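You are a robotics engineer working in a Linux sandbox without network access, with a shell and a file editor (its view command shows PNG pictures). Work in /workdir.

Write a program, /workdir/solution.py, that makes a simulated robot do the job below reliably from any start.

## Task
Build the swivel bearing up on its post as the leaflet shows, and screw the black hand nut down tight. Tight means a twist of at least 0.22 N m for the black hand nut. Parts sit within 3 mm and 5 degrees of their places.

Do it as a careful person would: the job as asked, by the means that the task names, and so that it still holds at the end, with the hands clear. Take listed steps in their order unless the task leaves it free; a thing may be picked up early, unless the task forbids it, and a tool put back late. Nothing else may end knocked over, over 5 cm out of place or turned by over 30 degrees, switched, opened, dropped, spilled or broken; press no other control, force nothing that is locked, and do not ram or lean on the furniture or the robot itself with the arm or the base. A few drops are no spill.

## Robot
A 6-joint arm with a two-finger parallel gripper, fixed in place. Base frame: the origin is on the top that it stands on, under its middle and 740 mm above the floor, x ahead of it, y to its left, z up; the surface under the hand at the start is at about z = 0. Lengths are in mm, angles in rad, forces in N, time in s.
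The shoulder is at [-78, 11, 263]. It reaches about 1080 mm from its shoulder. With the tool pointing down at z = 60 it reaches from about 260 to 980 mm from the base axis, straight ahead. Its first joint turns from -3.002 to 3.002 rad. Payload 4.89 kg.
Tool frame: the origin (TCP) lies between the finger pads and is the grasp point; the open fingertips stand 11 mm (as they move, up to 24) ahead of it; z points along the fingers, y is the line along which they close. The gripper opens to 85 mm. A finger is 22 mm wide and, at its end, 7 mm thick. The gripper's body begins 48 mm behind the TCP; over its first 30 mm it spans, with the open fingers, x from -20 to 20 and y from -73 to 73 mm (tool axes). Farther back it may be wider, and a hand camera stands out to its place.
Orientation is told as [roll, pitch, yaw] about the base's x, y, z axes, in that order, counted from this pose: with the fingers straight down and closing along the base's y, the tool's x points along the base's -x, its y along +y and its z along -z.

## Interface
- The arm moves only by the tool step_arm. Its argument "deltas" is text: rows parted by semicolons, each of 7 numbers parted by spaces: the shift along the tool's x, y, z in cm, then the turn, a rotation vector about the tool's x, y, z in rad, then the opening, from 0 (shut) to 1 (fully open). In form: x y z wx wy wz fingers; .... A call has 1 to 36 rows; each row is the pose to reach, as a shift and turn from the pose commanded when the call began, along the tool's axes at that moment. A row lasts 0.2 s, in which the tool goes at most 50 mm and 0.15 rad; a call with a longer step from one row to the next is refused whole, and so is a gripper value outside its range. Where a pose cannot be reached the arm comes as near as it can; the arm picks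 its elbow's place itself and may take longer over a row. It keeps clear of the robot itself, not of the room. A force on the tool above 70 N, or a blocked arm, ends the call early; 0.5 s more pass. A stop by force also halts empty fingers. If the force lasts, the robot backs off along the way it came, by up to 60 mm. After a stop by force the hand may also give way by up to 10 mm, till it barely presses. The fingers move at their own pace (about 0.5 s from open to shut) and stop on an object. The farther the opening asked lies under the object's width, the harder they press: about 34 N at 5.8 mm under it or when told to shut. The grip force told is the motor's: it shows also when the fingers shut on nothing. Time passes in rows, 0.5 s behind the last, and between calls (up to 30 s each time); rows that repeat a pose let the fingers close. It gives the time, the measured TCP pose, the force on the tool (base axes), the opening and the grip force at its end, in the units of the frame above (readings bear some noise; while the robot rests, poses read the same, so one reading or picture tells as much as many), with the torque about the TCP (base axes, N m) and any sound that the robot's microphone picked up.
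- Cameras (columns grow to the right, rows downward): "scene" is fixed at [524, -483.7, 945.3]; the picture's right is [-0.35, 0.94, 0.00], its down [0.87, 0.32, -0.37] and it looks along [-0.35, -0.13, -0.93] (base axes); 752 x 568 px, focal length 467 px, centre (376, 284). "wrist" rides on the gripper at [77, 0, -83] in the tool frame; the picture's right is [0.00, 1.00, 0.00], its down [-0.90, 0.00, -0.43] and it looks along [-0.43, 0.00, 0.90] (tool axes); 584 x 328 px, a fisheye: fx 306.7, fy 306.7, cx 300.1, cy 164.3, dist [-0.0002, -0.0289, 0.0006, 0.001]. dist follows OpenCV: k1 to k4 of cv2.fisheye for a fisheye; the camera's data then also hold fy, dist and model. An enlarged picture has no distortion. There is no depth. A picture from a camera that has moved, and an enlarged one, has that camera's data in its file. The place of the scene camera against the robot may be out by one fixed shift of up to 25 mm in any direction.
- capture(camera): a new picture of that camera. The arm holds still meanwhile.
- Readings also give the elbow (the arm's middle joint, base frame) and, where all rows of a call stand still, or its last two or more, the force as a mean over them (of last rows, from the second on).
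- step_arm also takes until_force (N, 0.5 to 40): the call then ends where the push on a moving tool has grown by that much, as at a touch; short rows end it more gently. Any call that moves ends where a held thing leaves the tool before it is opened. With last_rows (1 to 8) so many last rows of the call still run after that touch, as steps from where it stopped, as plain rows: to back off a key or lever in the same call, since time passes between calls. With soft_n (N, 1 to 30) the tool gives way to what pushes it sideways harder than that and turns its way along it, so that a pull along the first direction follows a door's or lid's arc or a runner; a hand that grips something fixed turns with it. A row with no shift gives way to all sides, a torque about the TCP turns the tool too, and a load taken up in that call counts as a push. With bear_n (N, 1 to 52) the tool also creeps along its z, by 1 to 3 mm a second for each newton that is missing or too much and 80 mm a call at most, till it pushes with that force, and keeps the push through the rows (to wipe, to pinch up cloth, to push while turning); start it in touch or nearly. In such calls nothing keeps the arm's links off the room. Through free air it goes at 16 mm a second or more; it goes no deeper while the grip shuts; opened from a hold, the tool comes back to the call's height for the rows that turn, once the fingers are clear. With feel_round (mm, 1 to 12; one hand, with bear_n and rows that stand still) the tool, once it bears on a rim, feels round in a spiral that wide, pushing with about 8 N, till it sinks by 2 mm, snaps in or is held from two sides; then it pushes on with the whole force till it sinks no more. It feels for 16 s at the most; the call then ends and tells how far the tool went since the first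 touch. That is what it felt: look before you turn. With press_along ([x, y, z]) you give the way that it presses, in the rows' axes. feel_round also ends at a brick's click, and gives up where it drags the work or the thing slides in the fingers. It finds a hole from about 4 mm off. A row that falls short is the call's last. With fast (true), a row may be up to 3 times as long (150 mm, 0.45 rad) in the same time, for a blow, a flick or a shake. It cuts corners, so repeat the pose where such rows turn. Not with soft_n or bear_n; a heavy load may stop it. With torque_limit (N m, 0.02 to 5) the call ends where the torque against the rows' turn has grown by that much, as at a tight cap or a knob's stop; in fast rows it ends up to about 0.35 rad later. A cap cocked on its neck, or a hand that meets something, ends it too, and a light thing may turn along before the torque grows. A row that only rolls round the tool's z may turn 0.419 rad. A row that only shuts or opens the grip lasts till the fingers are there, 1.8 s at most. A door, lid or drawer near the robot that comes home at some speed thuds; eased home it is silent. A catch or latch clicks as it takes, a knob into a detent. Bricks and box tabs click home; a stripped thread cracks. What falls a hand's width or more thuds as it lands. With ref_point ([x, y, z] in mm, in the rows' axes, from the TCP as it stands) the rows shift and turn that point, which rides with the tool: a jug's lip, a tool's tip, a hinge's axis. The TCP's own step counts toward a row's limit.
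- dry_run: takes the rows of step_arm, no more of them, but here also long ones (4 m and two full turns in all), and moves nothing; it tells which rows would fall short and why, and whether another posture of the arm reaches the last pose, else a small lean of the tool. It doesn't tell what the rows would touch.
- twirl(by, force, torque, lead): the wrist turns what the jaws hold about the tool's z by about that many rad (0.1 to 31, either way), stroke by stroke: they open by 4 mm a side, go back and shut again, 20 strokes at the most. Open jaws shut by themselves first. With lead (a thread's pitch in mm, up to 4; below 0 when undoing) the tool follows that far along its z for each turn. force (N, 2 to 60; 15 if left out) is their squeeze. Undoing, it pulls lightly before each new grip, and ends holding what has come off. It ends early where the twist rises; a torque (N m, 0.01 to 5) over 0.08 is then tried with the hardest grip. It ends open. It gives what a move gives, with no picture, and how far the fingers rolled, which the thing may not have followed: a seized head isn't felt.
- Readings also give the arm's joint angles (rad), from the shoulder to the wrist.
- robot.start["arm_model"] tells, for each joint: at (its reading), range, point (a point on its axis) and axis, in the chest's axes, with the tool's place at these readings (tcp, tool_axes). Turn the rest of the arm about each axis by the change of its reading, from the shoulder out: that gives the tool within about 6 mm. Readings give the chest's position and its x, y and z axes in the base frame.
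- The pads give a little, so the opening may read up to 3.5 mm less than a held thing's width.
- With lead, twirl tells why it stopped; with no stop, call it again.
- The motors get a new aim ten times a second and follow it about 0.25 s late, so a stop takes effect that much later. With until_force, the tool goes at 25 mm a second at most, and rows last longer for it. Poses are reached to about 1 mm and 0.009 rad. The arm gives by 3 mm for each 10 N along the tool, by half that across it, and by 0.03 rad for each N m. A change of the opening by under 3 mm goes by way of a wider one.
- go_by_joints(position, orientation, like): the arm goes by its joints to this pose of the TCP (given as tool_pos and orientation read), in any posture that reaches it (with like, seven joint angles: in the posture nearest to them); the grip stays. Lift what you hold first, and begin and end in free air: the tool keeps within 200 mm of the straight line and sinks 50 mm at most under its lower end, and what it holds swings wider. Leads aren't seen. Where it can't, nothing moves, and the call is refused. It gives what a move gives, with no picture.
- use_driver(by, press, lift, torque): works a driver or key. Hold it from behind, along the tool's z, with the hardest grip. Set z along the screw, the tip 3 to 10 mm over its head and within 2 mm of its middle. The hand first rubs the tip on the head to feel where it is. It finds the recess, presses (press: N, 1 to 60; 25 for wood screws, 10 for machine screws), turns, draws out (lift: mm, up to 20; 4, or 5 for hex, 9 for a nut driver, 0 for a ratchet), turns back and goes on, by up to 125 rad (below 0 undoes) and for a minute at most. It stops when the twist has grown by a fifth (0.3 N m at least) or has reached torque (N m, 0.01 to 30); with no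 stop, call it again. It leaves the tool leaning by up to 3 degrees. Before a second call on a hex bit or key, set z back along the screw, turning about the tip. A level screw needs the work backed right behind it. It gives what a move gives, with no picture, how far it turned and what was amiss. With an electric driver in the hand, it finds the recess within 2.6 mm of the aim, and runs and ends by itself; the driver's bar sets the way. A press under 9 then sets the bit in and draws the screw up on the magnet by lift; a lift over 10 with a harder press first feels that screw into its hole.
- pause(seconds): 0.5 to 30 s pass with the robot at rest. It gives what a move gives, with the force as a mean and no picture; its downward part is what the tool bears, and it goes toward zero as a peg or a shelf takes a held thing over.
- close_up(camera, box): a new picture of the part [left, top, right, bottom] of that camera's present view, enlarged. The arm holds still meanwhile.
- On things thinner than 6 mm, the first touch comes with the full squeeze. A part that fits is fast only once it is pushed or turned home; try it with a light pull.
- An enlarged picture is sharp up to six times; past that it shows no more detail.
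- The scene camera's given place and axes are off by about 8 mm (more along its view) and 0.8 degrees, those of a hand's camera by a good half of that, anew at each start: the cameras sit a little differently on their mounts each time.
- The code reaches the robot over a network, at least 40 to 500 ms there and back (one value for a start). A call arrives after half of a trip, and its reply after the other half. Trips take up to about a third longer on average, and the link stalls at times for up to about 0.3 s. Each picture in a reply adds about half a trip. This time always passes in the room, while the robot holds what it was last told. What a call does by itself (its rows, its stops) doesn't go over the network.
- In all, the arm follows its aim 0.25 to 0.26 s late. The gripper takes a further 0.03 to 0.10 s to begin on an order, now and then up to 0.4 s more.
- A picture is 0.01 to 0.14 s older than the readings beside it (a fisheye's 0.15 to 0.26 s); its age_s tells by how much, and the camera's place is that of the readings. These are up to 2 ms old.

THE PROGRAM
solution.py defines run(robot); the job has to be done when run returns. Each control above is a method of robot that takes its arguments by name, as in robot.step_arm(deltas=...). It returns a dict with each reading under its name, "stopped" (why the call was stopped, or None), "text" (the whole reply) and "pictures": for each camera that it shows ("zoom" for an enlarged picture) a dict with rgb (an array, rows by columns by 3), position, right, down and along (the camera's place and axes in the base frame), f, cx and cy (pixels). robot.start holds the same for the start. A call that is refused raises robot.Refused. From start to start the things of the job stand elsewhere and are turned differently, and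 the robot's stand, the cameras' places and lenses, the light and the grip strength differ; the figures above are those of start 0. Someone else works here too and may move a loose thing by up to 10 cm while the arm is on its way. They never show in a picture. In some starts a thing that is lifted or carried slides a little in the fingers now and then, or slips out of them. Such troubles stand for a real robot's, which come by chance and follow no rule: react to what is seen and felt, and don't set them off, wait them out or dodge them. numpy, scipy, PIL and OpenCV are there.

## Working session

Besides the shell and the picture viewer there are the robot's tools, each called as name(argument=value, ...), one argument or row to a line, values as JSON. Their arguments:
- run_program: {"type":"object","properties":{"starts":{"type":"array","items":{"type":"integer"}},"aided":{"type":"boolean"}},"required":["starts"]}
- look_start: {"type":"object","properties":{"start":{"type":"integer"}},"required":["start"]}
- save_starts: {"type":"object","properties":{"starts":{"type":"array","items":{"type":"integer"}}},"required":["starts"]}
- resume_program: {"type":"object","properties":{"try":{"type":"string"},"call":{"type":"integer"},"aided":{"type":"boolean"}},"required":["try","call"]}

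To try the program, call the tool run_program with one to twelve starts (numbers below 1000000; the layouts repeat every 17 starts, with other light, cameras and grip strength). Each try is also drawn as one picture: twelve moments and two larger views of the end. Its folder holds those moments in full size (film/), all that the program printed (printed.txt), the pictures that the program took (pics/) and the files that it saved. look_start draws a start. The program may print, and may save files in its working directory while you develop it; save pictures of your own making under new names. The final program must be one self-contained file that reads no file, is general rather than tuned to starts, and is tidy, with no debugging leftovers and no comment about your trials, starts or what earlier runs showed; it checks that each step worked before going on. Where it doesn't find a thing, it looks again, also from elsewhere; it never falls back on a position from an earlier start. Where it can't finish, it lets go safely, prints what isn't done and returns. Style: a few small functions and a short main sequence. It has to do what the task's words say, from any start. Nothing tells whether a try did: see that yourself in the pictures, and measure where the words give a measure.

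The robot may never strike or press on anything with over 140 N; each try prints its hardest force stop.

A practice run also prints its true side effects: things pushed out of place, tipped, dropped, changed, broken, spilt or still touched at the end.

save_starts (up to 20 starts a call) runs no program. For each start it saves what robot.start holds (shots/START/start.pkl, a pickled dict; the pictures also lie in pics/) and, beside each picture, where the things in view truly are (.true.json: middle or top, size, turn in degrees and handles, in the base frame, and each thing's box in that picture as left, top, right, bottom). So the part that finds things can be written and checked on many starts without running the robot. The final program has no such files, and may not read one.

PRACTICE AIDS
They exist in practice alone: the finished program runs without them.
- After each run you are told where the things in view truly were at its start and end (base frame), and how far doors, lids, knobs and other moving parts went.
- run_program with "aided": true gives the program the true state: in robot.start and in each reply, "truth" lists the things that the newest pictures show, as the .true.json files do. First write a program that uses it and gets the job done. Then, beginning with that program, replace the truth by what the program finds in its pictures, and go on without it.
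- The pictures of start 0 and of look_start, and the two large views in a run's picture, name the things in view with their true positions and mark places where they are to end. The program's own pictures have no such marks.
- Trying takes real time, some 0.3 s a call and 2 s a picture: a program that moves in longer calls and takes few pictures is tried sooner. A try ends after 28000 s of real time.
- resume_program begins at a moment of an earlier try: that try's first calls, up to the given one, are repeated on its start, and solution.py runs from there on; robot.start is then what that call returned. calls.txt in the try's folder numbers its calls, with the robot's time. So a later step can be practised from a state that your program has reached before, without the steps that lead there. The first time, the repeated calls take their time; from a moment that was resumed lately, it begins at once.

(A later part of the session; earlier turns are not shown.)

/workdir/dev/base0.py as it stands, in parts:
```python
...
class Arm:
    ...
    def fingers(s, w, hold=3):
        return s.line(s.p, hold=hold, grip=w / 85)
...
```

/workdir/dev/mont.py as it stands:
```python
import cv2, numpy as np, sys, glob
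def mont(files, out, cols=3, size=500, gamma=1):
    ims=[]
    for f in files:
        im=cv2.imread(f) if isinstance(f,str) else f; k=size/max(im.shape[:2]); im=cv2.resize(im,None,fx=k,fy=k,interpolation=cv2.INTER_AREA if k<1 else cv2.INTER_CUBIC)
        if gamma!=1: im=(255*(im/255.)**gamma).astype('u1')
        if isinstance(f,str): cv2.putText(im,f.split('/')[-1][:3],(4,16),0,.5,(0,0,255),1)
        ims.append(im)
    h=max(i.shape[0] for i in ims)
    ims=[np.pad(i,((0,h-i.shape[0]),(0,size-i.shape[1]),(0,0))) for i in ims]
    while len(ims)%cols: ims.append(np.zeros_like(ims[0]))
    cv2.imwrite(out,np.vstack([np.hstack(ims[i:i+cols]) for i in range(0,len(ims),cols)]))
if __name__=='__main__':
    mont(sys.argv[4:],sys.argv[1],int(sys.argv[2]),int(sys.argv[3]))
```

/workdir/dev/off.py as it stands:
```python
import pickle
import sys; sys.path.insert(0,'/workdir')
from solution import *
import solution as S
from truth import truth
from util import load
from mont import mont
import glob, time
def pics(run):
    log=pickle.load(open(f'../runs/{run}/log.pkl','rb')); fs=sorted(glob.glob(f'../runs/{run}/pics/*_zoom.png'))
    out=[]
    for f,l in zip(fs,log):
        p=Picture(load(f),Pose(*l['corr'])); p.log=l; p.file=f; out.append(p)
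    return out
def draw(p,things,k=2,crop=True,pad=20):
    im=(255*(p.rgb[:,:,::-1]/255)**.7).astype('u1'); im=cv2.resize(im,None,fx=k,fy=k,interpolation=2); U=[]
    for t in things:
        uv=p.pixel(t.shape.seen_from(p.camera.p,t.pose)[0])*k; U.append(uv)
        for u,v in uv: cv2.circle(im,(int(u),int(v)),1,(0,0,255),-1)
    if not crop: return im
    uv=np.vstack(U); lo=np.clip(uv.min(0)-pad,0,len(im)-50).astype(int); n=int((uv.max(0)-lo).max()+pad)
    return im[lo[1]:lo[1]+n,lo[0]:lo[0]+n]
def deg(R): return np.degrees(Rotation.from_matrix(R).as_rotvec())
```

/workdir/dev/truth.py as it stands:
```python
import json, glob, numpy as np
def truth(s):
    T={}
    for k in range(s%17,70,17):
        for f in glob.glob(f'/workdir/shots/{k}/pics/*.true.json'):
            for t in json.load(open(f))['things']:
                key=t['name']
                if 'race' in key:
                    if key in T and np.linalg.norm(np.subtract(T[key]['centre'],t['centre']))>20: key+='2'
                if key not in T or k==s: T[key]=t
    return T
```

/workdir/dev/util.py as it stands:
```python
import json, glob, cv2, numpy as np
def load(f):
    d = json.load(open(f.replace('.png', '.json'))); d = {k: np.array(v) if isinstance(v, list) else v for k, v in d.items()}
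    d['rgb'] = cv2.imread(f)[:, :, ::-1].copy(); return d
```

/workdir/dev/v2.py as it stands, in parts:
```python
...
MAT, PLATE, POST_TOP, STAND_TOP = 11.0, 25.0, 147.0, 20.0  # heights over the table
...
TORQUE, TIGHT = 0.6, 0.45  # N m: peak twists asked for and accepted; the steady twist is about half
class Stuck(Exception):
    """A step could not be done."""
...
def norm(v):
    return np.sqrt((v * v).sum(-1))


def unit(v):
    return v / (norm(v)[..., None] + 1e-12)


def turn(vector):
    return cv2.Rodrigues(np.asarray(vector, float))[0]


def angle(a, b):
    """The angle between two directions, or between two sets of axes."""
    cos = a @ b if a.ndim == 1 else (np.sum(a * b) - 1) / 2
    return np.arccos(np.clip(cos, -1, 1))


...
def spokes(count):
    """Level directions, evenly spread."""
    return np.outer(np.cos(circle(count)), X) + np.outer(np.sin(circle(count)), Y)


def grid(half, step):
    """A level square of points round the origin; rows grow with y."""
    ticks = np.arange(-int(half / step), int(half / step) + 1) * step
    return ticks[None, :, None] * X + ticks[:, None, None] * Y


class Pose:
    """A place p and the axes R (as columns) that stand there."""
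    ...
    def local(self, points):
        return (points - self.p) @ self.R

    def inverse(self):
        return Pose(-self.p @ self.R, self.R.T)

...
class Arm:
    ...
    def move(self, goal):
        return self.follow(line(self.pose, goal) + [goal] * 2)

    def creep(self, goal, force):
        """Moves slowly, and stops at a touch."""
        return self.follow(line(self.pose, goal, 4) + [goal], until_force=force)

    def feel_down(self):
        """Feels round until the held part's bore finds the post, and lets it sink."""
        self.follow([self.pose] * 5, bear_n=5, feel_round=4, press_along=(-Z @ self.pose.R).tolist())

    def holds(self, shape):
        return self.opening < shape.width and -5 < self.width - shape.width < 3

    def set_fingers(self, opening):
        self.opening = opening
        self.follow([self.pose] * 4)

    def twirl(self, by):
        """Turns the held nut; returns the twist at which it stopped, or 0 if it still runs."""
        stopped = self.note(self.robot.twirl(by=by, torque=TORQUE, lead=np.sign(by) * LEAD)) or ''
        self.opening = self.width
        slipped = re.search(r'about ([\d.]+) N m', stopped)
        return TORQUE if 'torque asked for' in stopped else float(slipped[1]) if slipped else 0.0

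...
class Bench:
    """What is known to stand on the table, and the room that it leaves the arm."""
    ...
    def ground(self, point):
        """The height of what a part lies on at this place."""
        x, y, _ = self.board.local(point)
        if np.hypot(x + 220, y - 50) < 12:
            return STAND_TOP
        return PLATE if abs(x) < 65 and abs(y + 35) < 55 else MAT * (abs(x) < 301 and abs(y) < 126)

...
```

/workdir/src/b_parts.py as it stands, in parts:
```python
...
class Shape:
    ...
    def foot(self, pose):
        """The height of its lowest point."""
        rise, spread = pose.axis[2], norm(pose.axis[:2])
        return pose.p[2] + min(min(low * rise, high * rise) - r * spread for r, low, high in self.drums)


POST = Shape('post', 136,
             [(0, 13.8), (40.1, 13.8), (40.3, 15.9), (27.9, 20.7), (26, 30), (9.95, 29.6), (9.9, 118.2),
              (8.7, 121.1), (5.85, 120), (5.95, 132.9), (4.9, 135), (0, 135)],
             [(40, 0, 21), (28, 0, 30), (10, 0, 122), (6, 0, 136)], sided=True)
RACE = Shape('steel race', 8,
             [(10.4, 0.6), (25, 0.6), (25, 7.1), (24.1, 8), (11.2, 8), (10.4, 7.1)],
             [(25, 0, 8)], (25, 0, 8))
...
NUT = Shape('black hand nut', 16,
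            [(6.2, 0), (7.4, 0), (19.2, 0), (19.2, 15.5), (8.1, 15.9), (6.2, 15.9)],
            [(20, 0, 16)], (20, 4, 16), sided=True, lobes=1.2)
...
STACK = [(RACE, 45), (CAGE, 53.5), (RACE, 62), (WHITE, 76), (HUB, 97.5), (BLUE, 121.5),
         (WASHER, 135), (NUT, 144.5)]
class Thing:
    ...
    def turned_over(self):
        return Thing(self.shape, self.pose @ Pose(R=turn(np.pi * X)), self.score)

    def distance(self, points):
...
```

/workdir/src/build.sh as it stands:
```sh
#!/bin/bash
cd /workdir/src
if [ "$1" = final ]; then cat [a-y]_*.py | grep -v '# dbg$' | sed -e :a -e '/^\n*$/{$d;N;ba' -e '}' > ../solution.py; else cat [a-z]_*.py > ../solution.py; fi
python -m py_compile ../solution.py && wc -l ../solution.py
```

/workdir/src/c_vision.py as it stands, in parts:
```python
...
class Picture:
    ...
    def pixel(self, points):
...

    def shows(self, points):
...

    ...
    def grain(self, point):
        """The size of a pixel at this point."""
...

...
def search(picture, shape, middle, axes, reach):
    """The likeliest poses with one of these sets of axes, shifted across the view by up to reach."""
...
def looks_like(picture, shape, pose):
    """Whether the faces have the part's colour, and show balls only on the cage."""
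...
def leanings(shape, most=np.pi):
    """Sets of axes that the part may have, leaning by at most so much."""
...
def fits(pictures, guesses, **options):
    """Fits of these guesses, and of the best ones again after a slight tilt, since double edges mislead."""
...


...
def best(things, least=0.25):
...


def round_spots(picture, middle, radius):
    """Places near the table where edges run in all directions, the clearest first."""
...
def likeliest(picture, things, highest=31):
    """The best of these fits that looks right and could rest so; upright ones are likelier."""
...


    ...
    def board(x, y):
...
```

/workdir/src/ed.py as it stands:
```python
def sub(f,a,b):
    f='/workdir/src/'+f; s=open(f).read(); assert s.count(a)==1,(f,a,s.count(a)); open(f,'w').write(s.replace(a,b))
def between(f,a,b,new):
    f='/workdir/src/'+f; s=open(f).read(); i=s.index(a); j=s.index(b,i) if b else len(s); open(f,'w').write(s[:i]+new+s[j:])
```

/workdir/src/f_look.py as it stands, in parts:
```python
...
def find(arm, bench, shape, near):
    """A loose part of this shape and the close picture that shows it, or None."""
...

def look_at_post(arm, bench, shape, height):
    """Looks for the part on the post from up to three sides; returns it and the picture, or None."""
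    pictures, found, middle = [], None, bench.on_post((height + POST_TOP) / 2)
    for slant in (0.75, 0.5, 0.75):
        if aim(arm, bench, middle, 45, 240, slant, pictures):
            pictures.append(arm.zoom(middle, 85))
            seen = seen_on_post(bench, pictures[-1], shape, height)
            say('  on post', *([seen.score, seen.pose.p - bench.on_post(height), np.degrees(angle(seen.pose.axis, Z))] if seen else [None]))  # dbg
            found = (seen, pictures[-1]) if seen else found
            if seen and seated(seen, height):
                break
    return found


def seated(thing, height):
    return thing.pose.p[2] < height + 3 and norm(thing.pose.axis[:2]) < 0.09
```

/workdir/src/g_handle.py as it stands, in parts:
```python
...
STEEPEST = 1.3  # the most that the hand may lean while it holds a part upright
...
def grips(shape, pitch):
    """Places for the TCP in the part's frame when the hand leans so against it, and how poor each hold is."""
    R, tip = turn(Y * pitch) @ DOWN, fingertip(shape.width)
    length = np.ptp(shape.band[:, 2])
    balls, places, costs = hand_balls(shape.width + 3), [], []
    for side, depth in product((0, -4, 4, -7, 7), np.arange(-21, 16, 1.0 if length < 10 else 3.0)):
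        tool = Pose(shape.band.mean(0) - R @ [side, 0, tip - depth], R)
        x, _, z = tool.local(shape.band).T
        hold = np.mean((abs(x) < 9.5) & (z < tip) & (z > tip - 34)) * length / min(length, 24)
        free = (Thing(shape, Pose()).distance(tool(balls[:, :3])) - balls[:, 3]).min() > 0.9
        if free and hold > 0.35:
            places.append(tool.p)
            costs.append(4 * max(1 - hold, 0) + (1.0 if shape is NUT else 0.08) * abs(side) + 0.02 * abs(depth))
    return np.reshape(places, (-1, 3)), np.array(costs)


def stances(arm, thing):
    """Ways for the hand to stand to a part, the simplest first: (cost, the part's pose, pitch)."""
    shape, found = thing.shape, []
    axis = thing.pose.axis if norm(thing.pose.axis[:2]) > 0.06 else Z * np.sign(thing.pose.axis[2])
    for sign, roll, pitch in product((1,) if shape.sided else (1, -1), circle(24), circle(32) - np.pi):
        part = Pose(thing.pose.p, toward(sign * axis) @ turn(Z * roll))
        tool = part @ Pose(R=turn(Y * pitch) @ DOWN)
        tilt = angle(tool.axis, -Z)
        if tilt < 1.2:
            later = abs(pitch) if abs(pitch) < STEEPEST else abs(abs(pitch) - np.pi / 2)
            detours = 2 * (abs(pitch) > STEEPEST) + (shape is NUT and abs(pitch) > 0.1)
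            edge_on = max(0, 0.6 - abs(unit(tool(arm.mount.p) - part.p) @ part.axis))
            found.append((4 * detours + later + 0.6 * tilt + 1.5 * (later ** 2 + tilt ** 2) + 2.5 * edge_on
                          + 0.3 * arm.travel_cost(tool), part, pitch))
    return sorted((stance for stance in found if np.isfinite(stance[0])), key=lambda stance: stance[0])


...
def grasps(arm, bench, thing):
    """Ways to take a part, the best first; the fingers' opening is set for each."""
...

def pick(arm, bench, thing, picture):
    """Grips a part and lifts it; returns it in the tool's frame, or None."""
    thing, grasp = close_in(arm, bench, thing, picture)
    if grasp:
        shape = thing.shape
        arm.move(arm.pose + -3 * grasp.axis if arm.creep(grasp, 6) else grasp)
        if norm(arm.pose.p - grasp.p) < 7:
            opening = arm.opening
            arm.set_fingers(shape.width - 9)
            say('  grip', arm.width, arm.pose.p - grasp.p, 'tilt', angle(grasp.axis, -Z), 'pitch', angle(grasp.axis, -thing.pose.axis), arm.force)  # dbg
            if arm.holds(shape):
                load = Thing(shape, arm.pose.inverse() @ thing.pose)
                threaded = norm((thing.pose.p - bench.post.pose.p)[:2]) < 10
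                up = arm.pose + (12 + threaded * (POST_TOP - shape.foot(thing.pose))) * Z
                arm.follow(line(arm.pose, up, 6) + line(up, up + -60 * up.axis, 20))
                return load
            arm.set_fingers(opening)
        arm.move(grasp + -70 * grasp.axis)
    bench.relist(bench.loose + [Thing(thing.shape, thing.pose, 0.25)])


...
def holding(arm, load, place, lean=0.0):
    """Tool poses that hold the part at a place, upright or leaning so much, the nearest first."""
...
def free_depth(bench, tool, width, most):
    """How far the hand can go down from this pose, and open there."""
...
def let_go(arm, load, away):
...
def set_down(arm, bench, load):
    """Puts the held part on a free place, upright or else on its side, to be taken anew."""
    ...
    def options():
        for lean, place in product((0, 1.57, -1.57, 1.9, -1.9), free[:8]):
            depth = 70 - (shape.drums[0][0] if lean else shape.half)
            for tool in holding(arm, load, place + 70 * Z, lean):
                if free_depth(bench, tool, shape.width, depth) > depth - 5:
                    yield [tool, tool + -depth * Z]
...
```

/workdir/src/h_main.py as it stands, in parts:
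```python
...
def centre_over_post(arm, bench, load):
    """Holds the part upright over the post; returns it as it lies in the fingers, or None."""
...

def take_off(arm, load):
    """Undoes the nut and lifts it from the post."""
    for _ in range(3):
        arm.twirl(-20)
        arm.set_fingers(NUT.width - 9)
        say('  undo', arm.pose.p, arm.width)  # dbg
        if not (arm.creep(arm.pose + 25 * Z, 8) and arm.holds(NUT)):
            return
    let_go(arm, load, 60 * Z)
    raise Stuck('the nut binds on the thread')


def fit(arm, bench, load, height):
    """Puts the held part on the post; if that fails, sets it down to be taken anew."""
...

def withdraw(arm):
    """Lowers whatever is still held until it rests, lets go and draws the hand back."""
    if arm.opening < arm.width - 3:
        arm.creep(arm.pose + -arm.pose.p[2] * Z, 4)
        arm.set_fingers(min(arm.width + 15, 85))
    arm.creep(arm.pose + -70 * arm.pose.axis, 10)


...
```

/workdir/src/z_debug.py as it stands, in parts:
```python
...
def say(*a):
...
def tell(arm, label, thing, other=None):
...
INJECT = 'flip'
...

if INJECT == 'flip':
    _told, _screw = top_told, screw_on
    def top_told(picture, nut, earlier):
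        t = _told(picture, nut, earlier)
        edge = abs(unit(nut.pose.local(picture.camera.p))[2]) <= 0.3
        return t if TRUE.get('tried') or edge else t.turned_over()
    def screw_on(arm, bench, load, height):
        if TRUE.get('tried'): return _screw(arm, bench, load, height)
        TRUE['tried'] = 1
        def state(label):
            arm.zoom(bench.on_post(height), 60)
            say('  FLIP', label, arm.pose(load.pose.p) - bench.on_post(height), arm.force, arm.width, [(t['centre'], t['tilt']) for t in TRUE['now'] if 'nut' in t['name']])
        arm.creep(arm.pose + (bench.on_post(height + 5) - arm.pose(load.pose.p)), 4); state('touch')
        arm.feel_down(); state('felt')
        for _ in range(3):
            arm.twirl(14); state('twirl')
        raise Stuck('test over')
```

View /tmp/m.png

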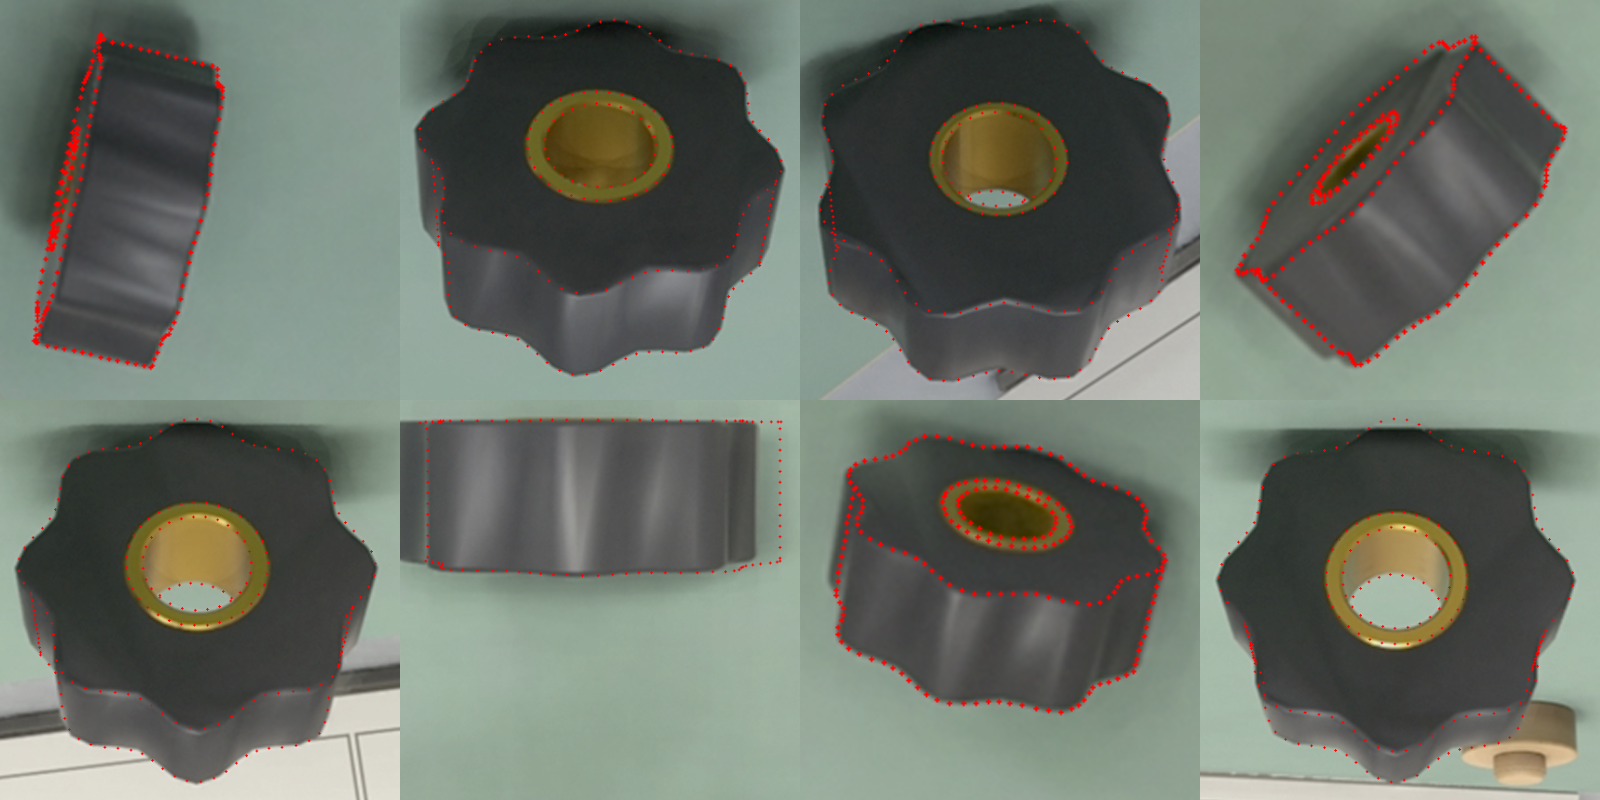

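```bash
cd /workdir/src; python3 - <<'E'
from ed import *
between('h_main.py','def screw_on(','def withdraw(','''def screw_on(arm, bench, load, height):
    """Sets the nut on the thread and turns it until it is tight; takes it off if it binds or finds no thread."""
    def over_seat():
        return arm.pose(load.pose.p)[2] - height

    def at(over):
        return arm.pose + (bench.on_post(height + over) - arm.pose(load.pose.p))
    arm.creep(at(5), 4)
    if not arm.holds(NUT):
        return False
    arm.feel_down()
    say('  nut felt', arm.pose(load.pose.p) - bench.on_post(height), arm.force)  # dbg
    if over_seat() > 3:
        for _ in range(4):
            twist = arm.twirl(20)
            say('  twirl', twist, over_seat(), arm.force)  # dbg
            if twist >= TIGHT or over_seat() < -4:
                break
        if twist >= TIGHT and over_seat() < 4:
            print(f'The nut stopped at a twist of {twist:.2f} N m.')
            let_go(arm, load, 60 * Z)
            return True
        arm.move(at(np.clip(over_seat(), 2, 8)))  # with the fingertips clear of the washer
    take_off(arm, load)
    return False


def fit(arm, bench, load, height):
    """Puts the held part on the post; if that fails, sets it down to be taken anew."""
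    is_nut = load.shape is NUT
    for _ in range(1 if is_nut else 4):
        held = centre_over_post(arm, bench, load)
        load = held or load
        askew = norm(load.pose.p[:2]) > 2 or norm(load.pose.axis[:2]) > 0.07
        if not held or is_nut and askew:
            break
        if (screw_on if is_nut else slide_on)(arm, bench, load, height):
            return True
    if arm.holds(load.shape):
        print(f'Setting the {load.shape.name} down for a better grip.')
        set_down(arm, bench, load)
    else:
        print(f'The {load.shape.name} slipped from the fingers.')
    return False


def add_part(arm, bench, shape, height):
    """Fetches a part and builds it in, again and again until it is seen in its place; the nut must be tight too."""
    near, on_post = bench.post.pose.p, None
    for _ in range(15):
        sighting = on_post or find(arm, bench, shape, near)
        if sighting: tell(arm, shape.name, sighting[0])  # dbg
        load = sighting and pick(arm, bench, *sighting)
        fitted = load and fit(arm, bench, load, height)
        if sighting and not load:
            print(f'The {shape.name} was not gripped; looking again.')
        near = arm.pose.p
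        left_at_post = load and norm((near - bench.post.pose.p)[:2]) < 50
        on_post = (left_at_post or not sighting) and look_at_post(arm, bench, shape, height)
        if on_post and seated(on_post[0], height) and (fitted or shape is not NUT):
            bench.built.append(Thing(shape, Pose(bench.on_post(height))))
            return
        if not (sighting or on_post):
            raise Stuck(f'the {shape.name} was not found')
    raise Stuck(f'the {shape.name} could not be put in its place')


''')
sub('g_handle.py','''def pick(arm, bench, thing, picture):''','''def take_off(arm, load):
    """Lifts the nut from the post, undoing it for as long as the thread holds it."""
    for _ in range(5):
        arm.set_fingers(NUT.width - 9)
        say('  take off', arm.pose.p, arm.width)  # dbg
        if not (arm.creep(arm.pose + 25 * Z, 8) and arm.holds(NUT)):
            return
        arm.twirl(-20)
    let_go(arm, load, 60 * Z)
    raise Stuck('the nut binds on the thread')


def pick(arm, bench, thing, picture):''')
sub('g_handle.py','''                up = arm.pose + (12''','''                if threaded and shape is NUT:
                    take_off(arm, load)
                up = arm.pose + (12''')
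sub('g_handle.py','(0, 1.57, -1.57, 1.9, -1.9)','(0, 1.57, -1.57, 1.72, -1.72, 1.9, -1.9)')
between('z_debug.py',"if INJECT == 'flip':","        raise Stuck('test over')","""if INJECT == 'flip':
    _told, _screw = top_told, screw_on
    def top_told(picture, nut, earlier):
        t = _told(picture, nut, earlier)
        edge = abs(unit(nut.pose.local(picture.camera.p))[2]) <= 0.3
        return t if TRUE.get('tried') or edge else t.turned_over()
    def screw_on(arm, bench, load, height):
        TRUE['tried'] = 1
        return _screw(arm, bench, load, height)
""")
sub('z_debug.py',"        raise Stuck('test over')","""
if INJECT == 'loose':
    _screw = screw_on
    def screw_on(arm, bench, load, height):
        if TRUE.get('tried'): return _screw(arm, bench, load, height)
        TRUE['tried'] = 1
        arm.creep(arm.pose + (bench.on_post(height + 5) - arm.pose(load.pose.p)), 4); arm.feel_down()
        arm.twirl(25); let_go(arm, load, 60 * Z); return False""")
E
tail -25 z_debug.py; ./build.sh
```

```text
if INJECT == 'undo':
    _tw = Arm.twirl
    def _twirl(self, by):
        if not TRUE.get('once'): TRUE['once'] = 1; _tw(self, 10); return 0.6
        return _tw(self, by)
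    Arm.twirl = _twirl

if INJECT == 'flip':
    _told, _screw = top_told, screw_on
    def top_told(picture, nut, earlier):
        t = _told(picture, nut, earlier)
        edge = abs(unit(nut.pose.local(picture.camera.p))[2]) <= 0.3
        return t if TRUE.get('tried') or edge else t.turned_over()
    def screw_on(arm, bench, load, height):
        TRUE['tried'] = 1
        return _screw(arm, bench, load, height)

if INJECT == 'loose':
    _screw = screw_on
    def screw_on(arm, bench, load, height):
        if TRUE.get('tried'): return _screw(arm, bench, load, height)
        TRUE['tried'] = 1
        arm.creep(arm.pose + (bench.on_post(height + 5) - arm.pose(load.pose.p)), 4); arm.feel_down()
        arm.twirl(25); let_go(arm, load, 60 * Z); return False
1342 ../solution.py
```

```bash
cd /workdir/src; grep -n "^INJECT" z_debug.py; grep -n "def take_off\|def screw_on\|def fit(\|def add_part\|def withdraw\|def top_told\|def brass_radius\|take_off(" *.py; ./build.sh; ls /workdir/runs | tail -3
```

```text
43:INJECT = 'flip'
c_vision.py:150:def brass_radius(picture, pose):
c_vision.py:160:def top_told(picture, nut, earlier):
g_handle.py:96:def take_off(arm, load):
g_handle.py:122:                    take_off(arm, load)
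h_main.py:39:def screw_on(arm, bench, load, height):
h_main.py:62:    take_off(arm, load)
h_main.py:66:def fit(arm, bench, load, height):
h_main.py:85:def add_part(arm, bench, shape, height):
h_main.py:106:def withdraw(arm):
z_debug.py:84:    def top_told(picture, nut, earlier):
z_debug.py:88:    def screw_on(arm, bench, load, height):
z_debug.py:94:    def screw_on(arm, bench, load, height):
1342 ../solution.py
036_start1025
037_start1026
037_start1027
```

run_program(
  starts=[1025,1027,1029],
  aided=true,
)

```text
start 1025: the program ran to its end; ended at 757 s after 228 calls; force stops 0; side effects: none; picture: runs/038_start1025/film.png
truly, at the start (base frame, mm): steel bearing race middle [665.0, -172.0, 15.0], turned -75.0 degrees; brass ball cage middle [205.0, -162.0, 16.0], turned 86.0 degrees; steel bearing race middle [494.0, -233.0, 15.0], turned -31.0 degrees; white lower bush middle [185.0, -89.0, 10.0], turned -169.0 degrees; brown swivel hub middle [376.0, -93.0, 33.0], turned -152.0 degrees; blue upper bush middle [93.0, -332.0, 23.0], turned -118.0 degrees; wide top washer middle [590.0, -295.0, 22.0], turned 0.0 degrees; black hand nut middle [384.0, -375.0, 17.0], turned -112.0 degrees; swivel post middle [370.0, -210.0, 79.0], turned -180.0 degrees; swivel job board middle [370.0, -245.0, 13.0], turned -180.0 degrees; swivel leaflet middle [445.0, -524.0, 133.0], turned -179.0 degrees
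truly, at the end (base frame, mm): steel bearing race middle [401.0, -223.0, 48.0], turned -112.0 degrees; brass ball cage middle [370.0, -210.0, 54.0], turned 103.0 degrees; steel bearing race middle [370.0, -210.0, 45.0], turned -47.0 degrees; white lower bush middle [185.0, -89.0, 10.0], turned -169.0 degrees; brown swivel hub middle [376.0, -93.0, 33.0], turned -152.0 degrees; blue upper bush middle [93.0, -332.0, 23.0], turned -118.0 degrees; wide top washer middle [590.0, -295.0, 22.0], turned 0.0 degrees; black hand nut middle [384.0, -375.0, 17.0], turned -112.0 degrees; swivel post middle [370.0, -210.0, 79.0], turned -180.0 degrees; swivel job board middle [370.0, -245.0, 13.0], turned 180.0 degrees; swivel leaflet middle [445.0, -524.0, 133.0], turned -179.0 degrees
The steel race slipped from the fingers.
The steel race slipped from the fingers.
Stopped: the steel race was not found. Not done: steel race, white lower bush, brown hub, blue upper bush, washer, black hand nut
cpu 368 calls 228 pics 59 t 757.3

start 1027: the program ran to its end; ended at 1043 s after 387 calls; force stops 0; side effects: none; picture: runs/038_start1027/film.png
truly, at the start (base frame, mm): steel bearing race middle [415.0, 16.0, 4.0], turned 46.0 degrees; brass ball cage middle [245.0, -18.0, 15.0], turned 173.0 degrees; steel bearing race middle [481.0, -244.0, 15.0], turned -160.0 degrees; white lower bush middle [264.0, -204.0, 21.0], turned -119.0 degrees; brown swivel hub middle [647.0, -110.0, 39.0], turned 155.0 degrees; blue upper bush middle [157.0, -239.0, 23.0], turned -145.0 degrees; wide top washer middle [640.0, -195.0, 22.0], turned 0.0 degrees; black hand nut middle [375.0, -209.0, 19.0], turned -165.0 degrees; swivel post middle [420.0, -110.0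, 79.0], turned -180.0 degrees; swivel job board middle [420.0, -145.0, 13.0], turned -180.0 degrees; swivel leaflet middle [489.0, -399.0, 133.0], turned -178.0 degrees
truly, at the end (base frame, mm): steel bearing race middle [420.0, -110.0, 45.0], turned 23.0 degrees; brass ball cage middle [420.0, -110.0, 53.0], turned 91.0 degrees; steel bearing race middle [419.0, -110.0, 62.0], turned -145.0 degrees; white lower bush middle [419.0, -110.0, 76.0], turned -83.0 degrees; brown swivel hub middle [419.0, -110.0, 98.0], turned 147.0 degrees; blue upper bush middle [419.0, -110.0, 122.0], turned -88.0 degrees; wide top washer middle [420.0, -110.0, 135.0], turned -12.0 degrees; black hand nut middle [419.0, -110.0, 145.0], turned -70.0 degrees; swivel post middle [419.0, -110.0, 79.0], turned 179.0 degrees; swivel job board middle [420.0, -145.0, 13.0], turned 180.0 degrees; swivel leaflet middle [489.0, -399.0, 133.0], turned -178.0 degrees
The steel race was not gripped; looking again.
Setting the black hand nut down for a better grip.
Setting the black hand nut down for a better grip.
Setting the black hand nut down for a better grip.
Setting the black hand nut down for a better grip.
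Setting the black hand nut down for a better grip.
Setting the black hand nut down for a better grip.
The nut stopped at a twist of 0.60 N m.
The bearing is built and the nut is tight.
cpu 256 calls 387 pics 66 t 1042.4

start 1029: the program ran to its end; ended at 1274 s after 454 calls; force stops 0; side effects: none; picture: runs/038_start1029/film.png
truly, at the start (base frame, mm): steel bearing race middle [697.0, -103.0, 15.0], turned 129.0 degrees; brass ball cage middle [386.0, -220.0, 16.0], turned 91.0 degrees; steel bearing race middle [582.0, -13.0, 13.0], turned -87.0 degrees; white lower bush middle [426.0, -12.0, 18.0], turned 103.0 degrees; brown swivel hub middle [713.0, -183.0, 39.0], turned -53.0 degrees; blue upper bush middle [251.0, -143.0, 23.0], turned -68.0 degrees; wide top washer middle [640.0, -195.0, 22.0], turned 0.0 degrees; black hand nut middle [483.0, -212.0, 19.0], turned 3.0 degrees
truly, at the end (base frame, mm): steel bearing race middle [420.0, -110.0, 45.0], turned 113.0 degrees; brass ball cage middle [420.0, -110.0, 54.0], turned 101.0 degrees; steel bearing race middle [420.0, -110.0, 62.0], turned -113.0 degrees; white lower bush middle [420.0, -110.0, 76.0], turned 70.0 degrees; brown swivel hub middle [420.0, -110.0, 98.0], turned -69.0 degrees; blue upper bush middle [420.0, -110.0, 122.0], turned -33.0 degrees; wide top washer middle [420.0, -110.0, 136.0], turned -3.0 degrees; black hand nut middle [537.0, -250.0, 19.0], turned 1.0 degrees; swivel job board middle [420.0, -145.0, 13.0], turned 180.0 degrees; swivel post middle [420.0, -110.0, 79.0], turned 180.0 degrees; swivel leaflet middle [348.0, -406.0, 133.0], turned -179.0 degrees
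The black hand nut slipped from the fingers.
Setting the black hand nut down for a better grip.
Setting the black hand nut down for a better grip.
Setting the black hand nut down for a better grip.
Setting the black hand nut down for a better grip.
Setting the black hand nut down for a better grip.
Setting the black hand nut down for a better grip.
Setting the black hand nut down for a better grip.
Setting the black hand nut down for a better grip.
The black hand nut slipped from the fingers.
Setting the black hand nut down for a better grip.
The black hand nut slipped from the fingers.
Setting the black hand nut down for a better grip.
Setting the black hand nut down for a better grip.
Setting the black hand nut down for a better grip.
Stopped: the black hand nut could not be put in its place. Not done: black hand nut
cpu 537 calls 454 pics 78 t 1274.3
```

```bash
cd /workdir; echo == 1025; tail -32 runs/038_start1025/notes.txt | grep -v " dry \|as much as was" | cut -c1-150; echo == 1029; sed -n '/black hand nut/,$p' runs/038_start1029/notes.txt | grep -v " dry \|as much as was\| ring \|hand nut" | sed 's/ vs .*//; s/ err \[[^]]*\]//; s/\] \[.*//' | cut -c1-110; python3 -c "
from PIL import Image
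im=Image.open('/workdir/runs/038_start1025/film.png'); im.crop((0,600,1280,1000)).save('/tmp/m.png')"
```

```text
== 1025
5 POST 0.67 [369.1 -210.7 79.0] [-0.7 0.5 7.0] [0.08 0.19 -0.13]
12 steel race 0.58 [493.6 -233.8 15.0] lean 0 err [-0.42 -0.79 0.00] true lean 0
13   near 0.67 [493.6 -233.3 15.0] lean 0 err [-0.42 -0.29 0.00] true lean 0 vs 0.67 [-0.6 0.4 -1.7] 0.0
13   grip 50.20 [0.22 -0.21 -0.44] tilt 0.00 pitch 0.01 [1.1 -0.3 0.4]
14   hand 0.83 [365.0 -211.6 167.1] lean 1 err [-1.0 0.4 -1.9] true lean 1 vs 1.00 [1.0 -0.5 1.8] 0.6
14   slid [0.6 1.0 40.7] [0.64 1.00 0.87]
15   on post 0.78 [0.30 -0.00 -0.21] 0.28
16 brass ball cage 0.76 [204.5 -163.0 15.5] lean 0 err [-0.5 -1.0 -0.5] true lean 0
17   near 0.77 [204.1 -162.8 15.5] lean 0 err [-0.89 -0.76 -0.50] true lean 0 vs 0.77 [0.06 0.00 -0.84] 0.0
17   grip 46.70 [0.59 -0.62 -0.61] tilt 0.39 pitch 0.40 [0.4 0.6 5.4]
18   hand 0.76 [372.7 -211.0 167.2] lean 1 err [-0.3 -1.0 -2.8] true lean 0 vs 1.00 [-0.1 1.4 2.4] 0.5
18   slid [-0.5 0.1 25.2] [-0.62 0.15 0.29]
19   on post 0.69 [-0.0 0.0 -1.9] 0.76
20 steel race 0.67 [663.9 -172.0 15.0] lean 0 err [-1.1 0.0 0.0] true lean 0
21   near 0.74 [664.1 -172.1 15.0] lean 0 err [-0.90 -0.07 0.00] true lean 0 vs 0.74 [-0.3 -0.5 -1.2] 0.0
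21   grip 48.20 [-0.10 -0.13 0.26] tilt 0.00 pitch 0.01 [1.1 0.3 0.6]
21   stop stopped in row 1: the held thing left the tool; the commanded pose is  [664.9 -172.1 104.4] [-0.10 0.10 0.20] 40.90
23 steel race 0.62 [662.3 -170.9 15.0] lean 1 err [-0.74 -0.89 0.00] true lean 0
24   near 0.72 [662.4 -170.7 15.0] lean 0 err [-0.56 -0.74 0.00] true lean 0 vs 0.72 [-0.4 0.7 -1.7] 0.0
24   grip 48.80 [-0.04 0.54 0.26] tilt 0.00 pitch 0.00 [0.20 0.00 0.30]
24   SOUND heard: thud
24   stop stopped in row 11: the held thing left the tool; the commanded pose is [382.8 -214.5 189.5] [0.50 -1.00 -0.30] 40.30
25   on post None
26   on post None
27   on post None
57   on post None
58   on post None
59   on post None
== 1029
43   near 0.77 [484.5 -211.8 19.0] lean 180 true lean 0
43   grip 38.70 [0.90 -0.21 -0.50] tilt 0.19 pitch 2.95 [0.00 0.30 -0.60]
43   stop stopped in row 1: the held thing left the tool; the commanded pose is  [480.3 -226.6 106.6
46   near 0.72 [496.1 -235.4 19.0] lean 179 true lean 0
46   grip 40.10 [0.34 0.32 0.02] tilt 0.20 pitch 2.93 [-0.80 0.70 0.30]
46   set down None
48   near 0.76 [492.2 -224.3 19.0] lean 180 true lean 0
48   grip 40.10 [-0.71 0.11 -0.09] tilt 0.19 pitch 2.95 [0.70 0.20 0.70]
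48   set down None
50   near 0.74 [502.8 -228.4 19.0] lean 179 true lean 0
51   near 0.80 [502.6 -228.6 19.0] lean 179 true lean 0
51   grip 39.40 [0.14 -0.43 0.40] tilt 0.19 pitch 2.96 [0.30 -0.70 0.30]
51   set down None
53   near 0.73 [500.7 -240.5 19.0] lean 180 true lean 0
53   grip 38.90 [-0.17 0.49 0.02] tilt 0.20 pitch 2.95 [-0.30 -0.40 1.00]
53   set down None
55   near 0.71 [505.6 -229.8 19.0] lean 179 true lean 0
55   grip 40.10 [0.61 0.00 0.62] tilt 0.20 pitch 2.94 [-1.0 1.3 0.4]
55   set down None
57   near 0.74 [500.9 -218.3 19.0] lean 180 true lean 0
57   grip 39.90 [-0.81 0.50 -0.39] tilt 0.19 pitch 2.94 [-0.9 0.2 1.1]
57   set down None
59   near 0.76 [511.4 -223.4 19.0] lean 179 true lean 0
60   near 0.76 [511.2 -223.6 19.0] lean 179 true lean 0
60   grip 39.10 [0.45 -0.07 -0.60] tilt 0.19 pitch 2.96 [-0.30 0.30 0.00]
60   set down None
62   near 0.74 [510.2 -236.8 19.0] lean 180 true lean 0
62   grip 38.20 [0.38 0.17 0.92] tilt 0.20 pitch 2.94 [-0.30 -0.50 0.10]
62   set down None
64   near 0.71 [515.3 -224.6 19.0] lean 179 true lean 0
64   grip 39.70 [0.71 0.11 0.10] tilt 0.19 pitch 2.96 [0.50 0.80 0.30]
64   stop stopped in row 1: the held thing left the tool; the commanded pose is  [524.4 -237.9 107.2
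67   near 0.73 [523.6 -233.5 19.0] lean 179 true lean 0
68   near 0.76 [523.4 -233.4 19.0] lean 179 true lean 0
68   grip 39.70 [-0.35 0.15 0.30] tilt 0.19 pitch 2.97 [-1.3 0.2 -0.7]
68   set down None
70   near 0.74 [524.2 -244.2 19.0] lean 179 true lean 0
70   grip 39.10 [-0.10 -0.25 0.02] tilt 0.20 pitch 2.95 [0.30 -0.20 -0.50]
70   stop stopped in row 6: the held thing left the tool; the commanded pose is  [527.2 -229.1 105.9
73   near 0.77 [539.1 -240.0 19.0] lean 180 true lean 0
73   grip 40.10 [-0.14 0.40 -0.19] tilt 0.19 pitch 2.94 [0.00 -0.20 0.40]
73   set down None
75   near 0.75 [550.2 -244.2 19.0] lean 179 true lean 0
76   near 0.77 [550.2 -244.3 19.0] lean 179 true lean 0
76   grip 38.80 [-0.2 -1.3 0.7] tilt 0.19 pitch 2.96 [1.3 0.0 -0.3]
76   set down None
78   near 0.71 [549.9 -256.8 19.0] lean 179 true lean 0
78   grip 40.00 [0.54 -0.29 -0.08] tilt 0.20 pitch 2.94 [0.70 -0.20 1.00]
78   set down None
```

```bash
cd /workdir/dev; cat > lost.py <<'E'
from off import *
P=pics('038_start1025'); g=np.array([401.,-223,48]); ims=[]
print([ (t['centre'],t['tilt']) for p in P[24:26] for t in p.log['truth'] if 'race' in t['name']])
for k,p in enumerate(P,1):
    if k>=25 and p.shows(g) and len(ims)<8:
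        F=fits([p],search(p,RACE,g,leanings(RACE),20)); t=best(F,0.1); t2=likeliest(p,F)
        sp=round_spots(p,p.log['point'],p.log['radius']); d=np.min(norm(p.pixel(sp)-p.pixel(g)))*p.grain(g) if len(sp) else -1
        print(k,p.log['radius'],t and ('%.2f'%t.score,(t.pose.p-g).round(1),t.pose.axis.round(2),RACE.foot(t.pose).round(1),looks_like(p,RACE,t.pose)),t2 and '%.2f'%t2.score,'spot off %.0f'%d)
        ims.append(cv2.resize(draw(p,[t] if t else [Thing(RACE,Pose(g))],pad=int(50/p.grain(g))),(400,400)))
while len(ims)<8: ims.append(ims[0]*0)
cv2.imwrite('/tmp/m.png',np.vstack([np.hstack(ims[:4]),np.hstack(ims[4:])]))
E
python3 lost.py
```

```text
[([401.0, -223.0, 48.0], 60), ([370.0, -210.0, 45.0], 0), ([401.0, -223.0, 48.0], 60), ([370.0, -210.0, 45.0], 0)]
25 85 ('0.78', array([-1. ,  0.1, -1.8]), array([ 0.79, -0.35,  0.5 ]), np.float64(22.6), np.True_) 0.78 spot off 25
26 85 ('0.25', array([-0.4, -4.3, -5.8]), array([ 0.75, -0.01,  0.66]), np.float64(20.7), np.True_) None spot off 33
27 85 ('0.76', array([-2. , -0.9, -1.3]), array([ 0.79, -0.35,  0.5 ]), np.float64(23.1), np.True_) 0.76 spot off 21
28 190 ('0.63', array([-2.4, -2. , -3.1]), array([ 0.8 , -0.34,  0.5 ]), np.float64(21.2), np.True_) 0.63 spot off 23
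29 190 ('0.26', array([-3.2,  5. ,  8.1]), array([ 0.8 , -0.22,  0.57]), np.float64(33.2), np.True_) None spot off 32
30 190 ('0.14', array([-16.5,  -8.8,  -9.6]), array([-0.82,  0.41,  0.4 ]), np.float64(13.9), np.True_) None spot off 32
43 190 ('0.22', array([  1.2,   1.2, -23.4]), array([ 0.64, -0.47,  0.6 ]), np.float64(2.2), np.True_) None spot off 28
44 190 ('0.22', array([-1.7, -1.3,  3.6]), array([ 0.49, -0.46,  0.74]), np.float64(31.8), np.True_) None spot off 35
```

View /tmp/m.png

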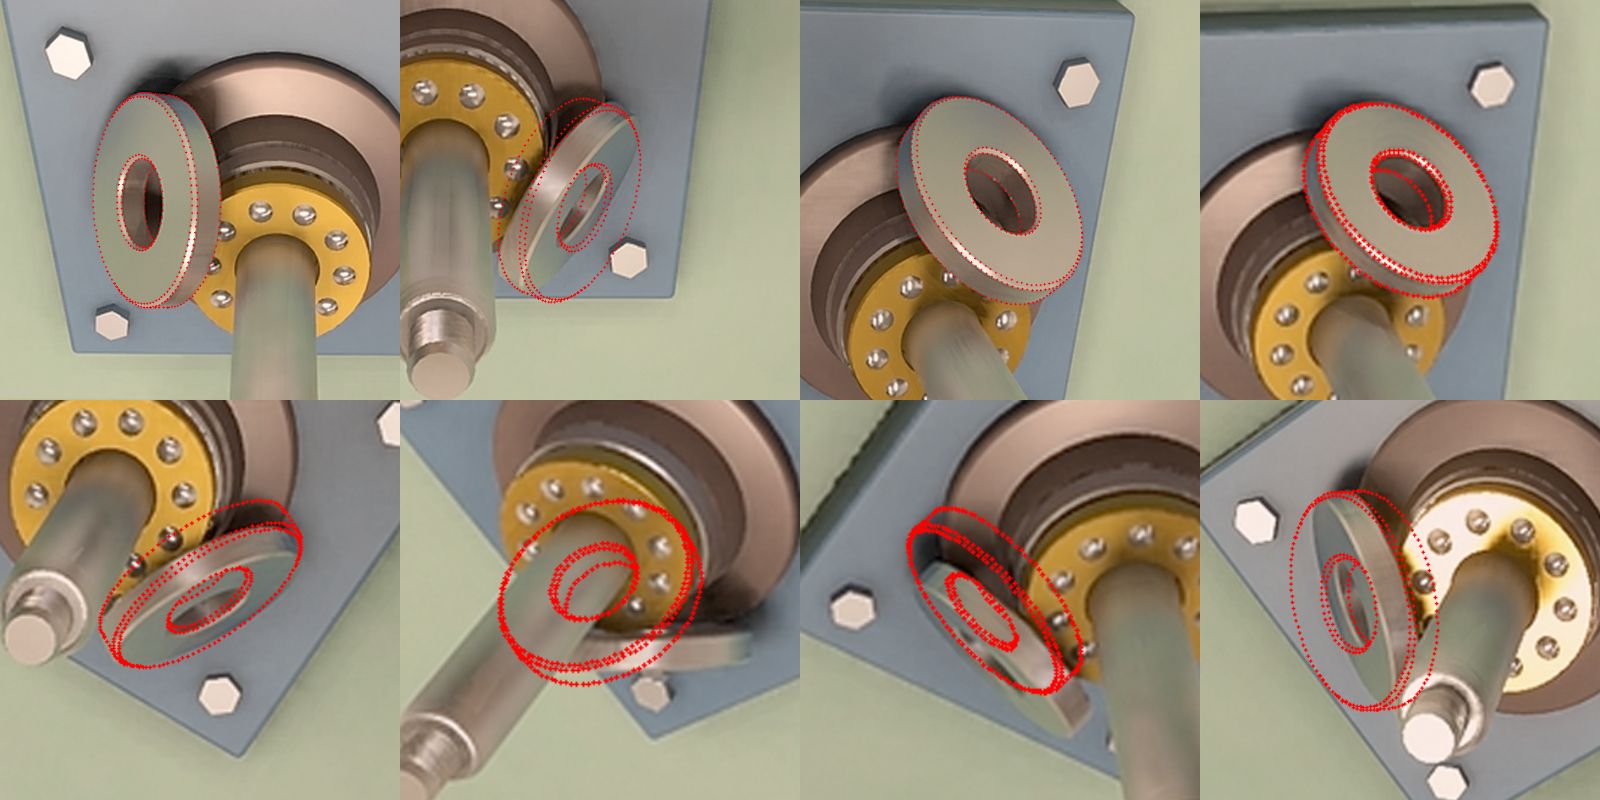

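```bash
cd /workdir/src; python3 - <<'E'
from ed import *
sub('f_look.py','''def look_at_post(arm, bench, shape, height):
    """Looks for the part on the post from up to three sides; returns it and the picture, or None."""''','''def seen_by_post(bench, picture, shape):
    """The part as this picture shows it at the foot of the post, where it may lean on the stack, or None."""
    places = bench.on_post(PLATE + 20) + 42 * spokes(8)
    guesses = [search(picture, shape, place, leanings(shape), 20) for place in places[picture.shows(places)]]
    beside = [t for t in fits([picture], sum(guesses, [])) if norm((t.pose.p - bench.post.pose.p)[:2]) > 22]
    return best([likeliest(picture, beside, PLATE + 20)], 0.5)


def look_at_post(arm, bench, shape, height):
    """Looks for the part on or beside the post from up to three sides; returns it and the picture, or None."""''')
sub('f_look.py','''            if seen and seated(seen, height):
                break
    return found


def seated(thing, height):
    return thing.pose.p[2] < height + 3 and norm(thing.pose.axis[:2]) < 0.09
''','''            if seen and seated(bench, seen, height):
                break
    beside = ((seen_by_post(bench, picture, shape), picture) for picture in pictures)
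    return found or next((sighting for sighting in beside if sighting[0]), None)


def seated(bench, thing, height):
    miss = thing.pose.p - bench.on_post(height)
    return norm(miss[:2]) < 7 and miss[2] < 3 and norm(thing.pose.axis[:2]) < 0.09
''')
sub('h_main.py','seated(on_post[0], height)','seated(bench, on_post[0], height)')
sub('g_handle.py','''costs.append(4 * max(1 - hold, 0) + (1.0 if shape is NUT else 0.08) * abs(side) + 0.02 * abs(depth))''',
'''costs.append(4 * max(1 - hold, 0) + (1.0 if for_turning else 0.08) * abs(side) + 0.02 * abs(depth))''')
sub('g_handle.py','''    length = np.ptp(shape.band[:, 2])
''','''    length, for_turning = np.ptp(shape.band[:, 2]), shape is NUT and abs(pitch) < 0.1
''')
sub('g_handle.py','''found.append((4 * detours + later + 0.6 * tilt + 1.5 * (later ** 2 + tilt ** 2) + 2.5 * edge_on
                          + 0.3 * arm.travel_cost(tool), part, pitch))''','''found.append((detours * (4 + later ** 2) + later + 0.6 * tilt + 1.5 * (later ** 2 + tilt ** 2)
                          + 2.5 * edge_on + 0.3 * arm.travel_cost(tool), part, pitch))''')
E
./build.sh; cd ../dev; cat > flipsim.py <<'E'
from off import *
import sys
b=pickle.load(open('../runs/038_start1029/bench.pkl','rb'))
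class A:
    opening=58.; width=40.; mount=Pose([77,0,-83]); joints=np.array([0,0,1.9,1.9,1.57,0])
    def travel_cost(self,pose): return Arm.travel_cost(self,pose)
    def was_refused(self,p): return False
rng=np.random.default_rng(0)
for run in ('038_start1029','038_start1025'):
    b=pickle.load(open(f'../runs/{run}/bench.pkl','rb'))
    B=Bench(); B.board=Pose(*b['board']); B.leaflet=Pose(*b['leaflet']); B.post=Thing(POST,Pose(b['post']))
    B.built=[Thing(s,Pose(B.on_post(h))) for s,h in STACK[:-1]]
    for kind in ('down','side'):
      out=[]
      for i in range(9):
        while True:
            p=B.board([rng.uniform(-270,270),rng.uniform(-200,100),0])
            if norm((p-B.post.pose.p)[:2])>100: break
        R=turn(np.pi*X) if kind=='down' else turn(Z*rng.uniform(0,6.3))@turn(Y*np.pi/2)
        p[2]=B.ground(p)+(8 if kind=='down' else 19)
        th=Thing(NUT,Pose(p,R)); arm=A(); t0=time.time()
        g=next(grasps(arm,B,th),None)
        if not g: out.append('nograsp'); continue
        arm.pose=g[1]; load=Thing(NUT,g[1].inverse()@th.pose)
        places = B.board([(x, y, z) for x in range(-240, 241, 40) for y, z in ((-70, 0), (0, 0), (70, 0), (-190, -MAT))])
        free = [q for q in places if B.distance(q + 30 * Z + grid(50, 10)).min() > 17]
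        free.sort(key=lambda q: norm(q - arm.pose.p) + 3 * max(0, 480 - norm(q)))
        ok=None
        for lean, place in product((0, 1.57, -1.57, 1.72,-1.72,1.9, -1.9), free[:8]):
            depth = 70 - (20 if lean else 8)
            if any(free_depth(B, tool, 40, depth) > depth - 5 for tool in holding(arm, load, place + 70 * Z, lean)[:12]): ok=lean; break
        out.append('p%.2f->%s'%(angle(g[1].axis,-th.pose.axis),ok))
      print(run[-4:],kind,' '.join(out),flush=True)
E
timeout 560 python3 flipsim.py
```

```text
1352 ../solution.py
1029 down p2.16->1.57 p2.16->1.57 p2.16->1.57 p2.16->1.57 p2.16->1.57 p2.16->1.57 p2.16->1.57 p2.16->1.57 p2.16->1.57
1029 side p0.98->0 p0.79->0 p0.79->0 p1.18->0 p0.79->0 p2.36->1.57 p0.98->0 p0.79->0 p0.79->-1.57
1025 down nograsp p2.16->1.57 p2.16->1.57 p2.16->1.57 nograsp p2.16->1.57 p2.16->1.57 p2.16->1.57 p2.16->1.57
1025 side p1.18->-1.57 p0.98->1.57 p0.79->0 p0.79->0 nograsp p1.57->1.57 p0.79->0 p0.98->0 nograsp
```

```bash
cd /workdir/src; python3 - <<'E'
from ed import *
sub('g_handle.py','''            later = abs(pitch) if abs(pitch) < STEEPEST else abs(abs(pitch) - np.pi / 2)
            detours = 2 * (abs(pitch) > STEEPEST) + (shape is NUT and abs(pitch) > 0.1)
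''','''            later = pitch if abs(pitch) < STEEPEST else pitch - np.sign(pitch) * np.pi / 2
            detours = 2 * (abs(pitch) > STEEPEST) + (shape is NUT and abs(pitch) > 0.1)
            detours += 2 * (detours > 0 and later < -0.7)  # the camera would be in the way of setting it down
''')
sub('g_handle.py','''found.append((detours * (4 + later ** 2) + later + 0.6 * tilt + 1.5 * (later ** 2 + tilt ** 2)
                          + 2.5 * edge_on + 0.3 * arm.travel_cost(tool), part, pitch))''','''found.append((4 * detours + abs(later) + 0.6 * tilt + 1.5 * (later ** 2 + tilt ** 2) + 2.5 * edge_on
                          + 0.3 * arm.travel_cost(tool), part, pitch))''')
E
./build.sh; cd ../dev; sed -i "s/out.append('nograsp')/out.append('nograsp%s d%.0f'%(p[:2].round(),B.distance(p[None]+25*Z)[0]))/" flipsim.py; timeout 560 python3 flipsim.py
```

```text
1353 ../solution.py
1029 down p2.16->1.57 p2.16->1.57 p2.16->1.57 p2.16->1.57 p2.16->1.57 p2.16->1.57 p2.16->1.57 p2.16->1.57 p2.16->1.57
1029 side p0.98->0 p0.79->0 p0.79->0 p1.18->0 p0.79->0 p2.36->-1.57 p0.98->0 p0.79->0 p0.98->0
1025 down nograsp[ 210. -114.] d23 p2.16->1.57 p2.16->1.57 p2.16->1.57 nograsp[ 131. -154.] d29 p2.16->1.57 p2.16->1.57 p2.16->1.57 p2.16->1.57
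1025 side p1.18->-1.57 p1.18->-1.57 p0.79->0 p0.79->0 nograsp[123. -89.] d29 p1.57->1.57 p0.79->0 p0.98->0 nograsp[137. -57.] d16
```

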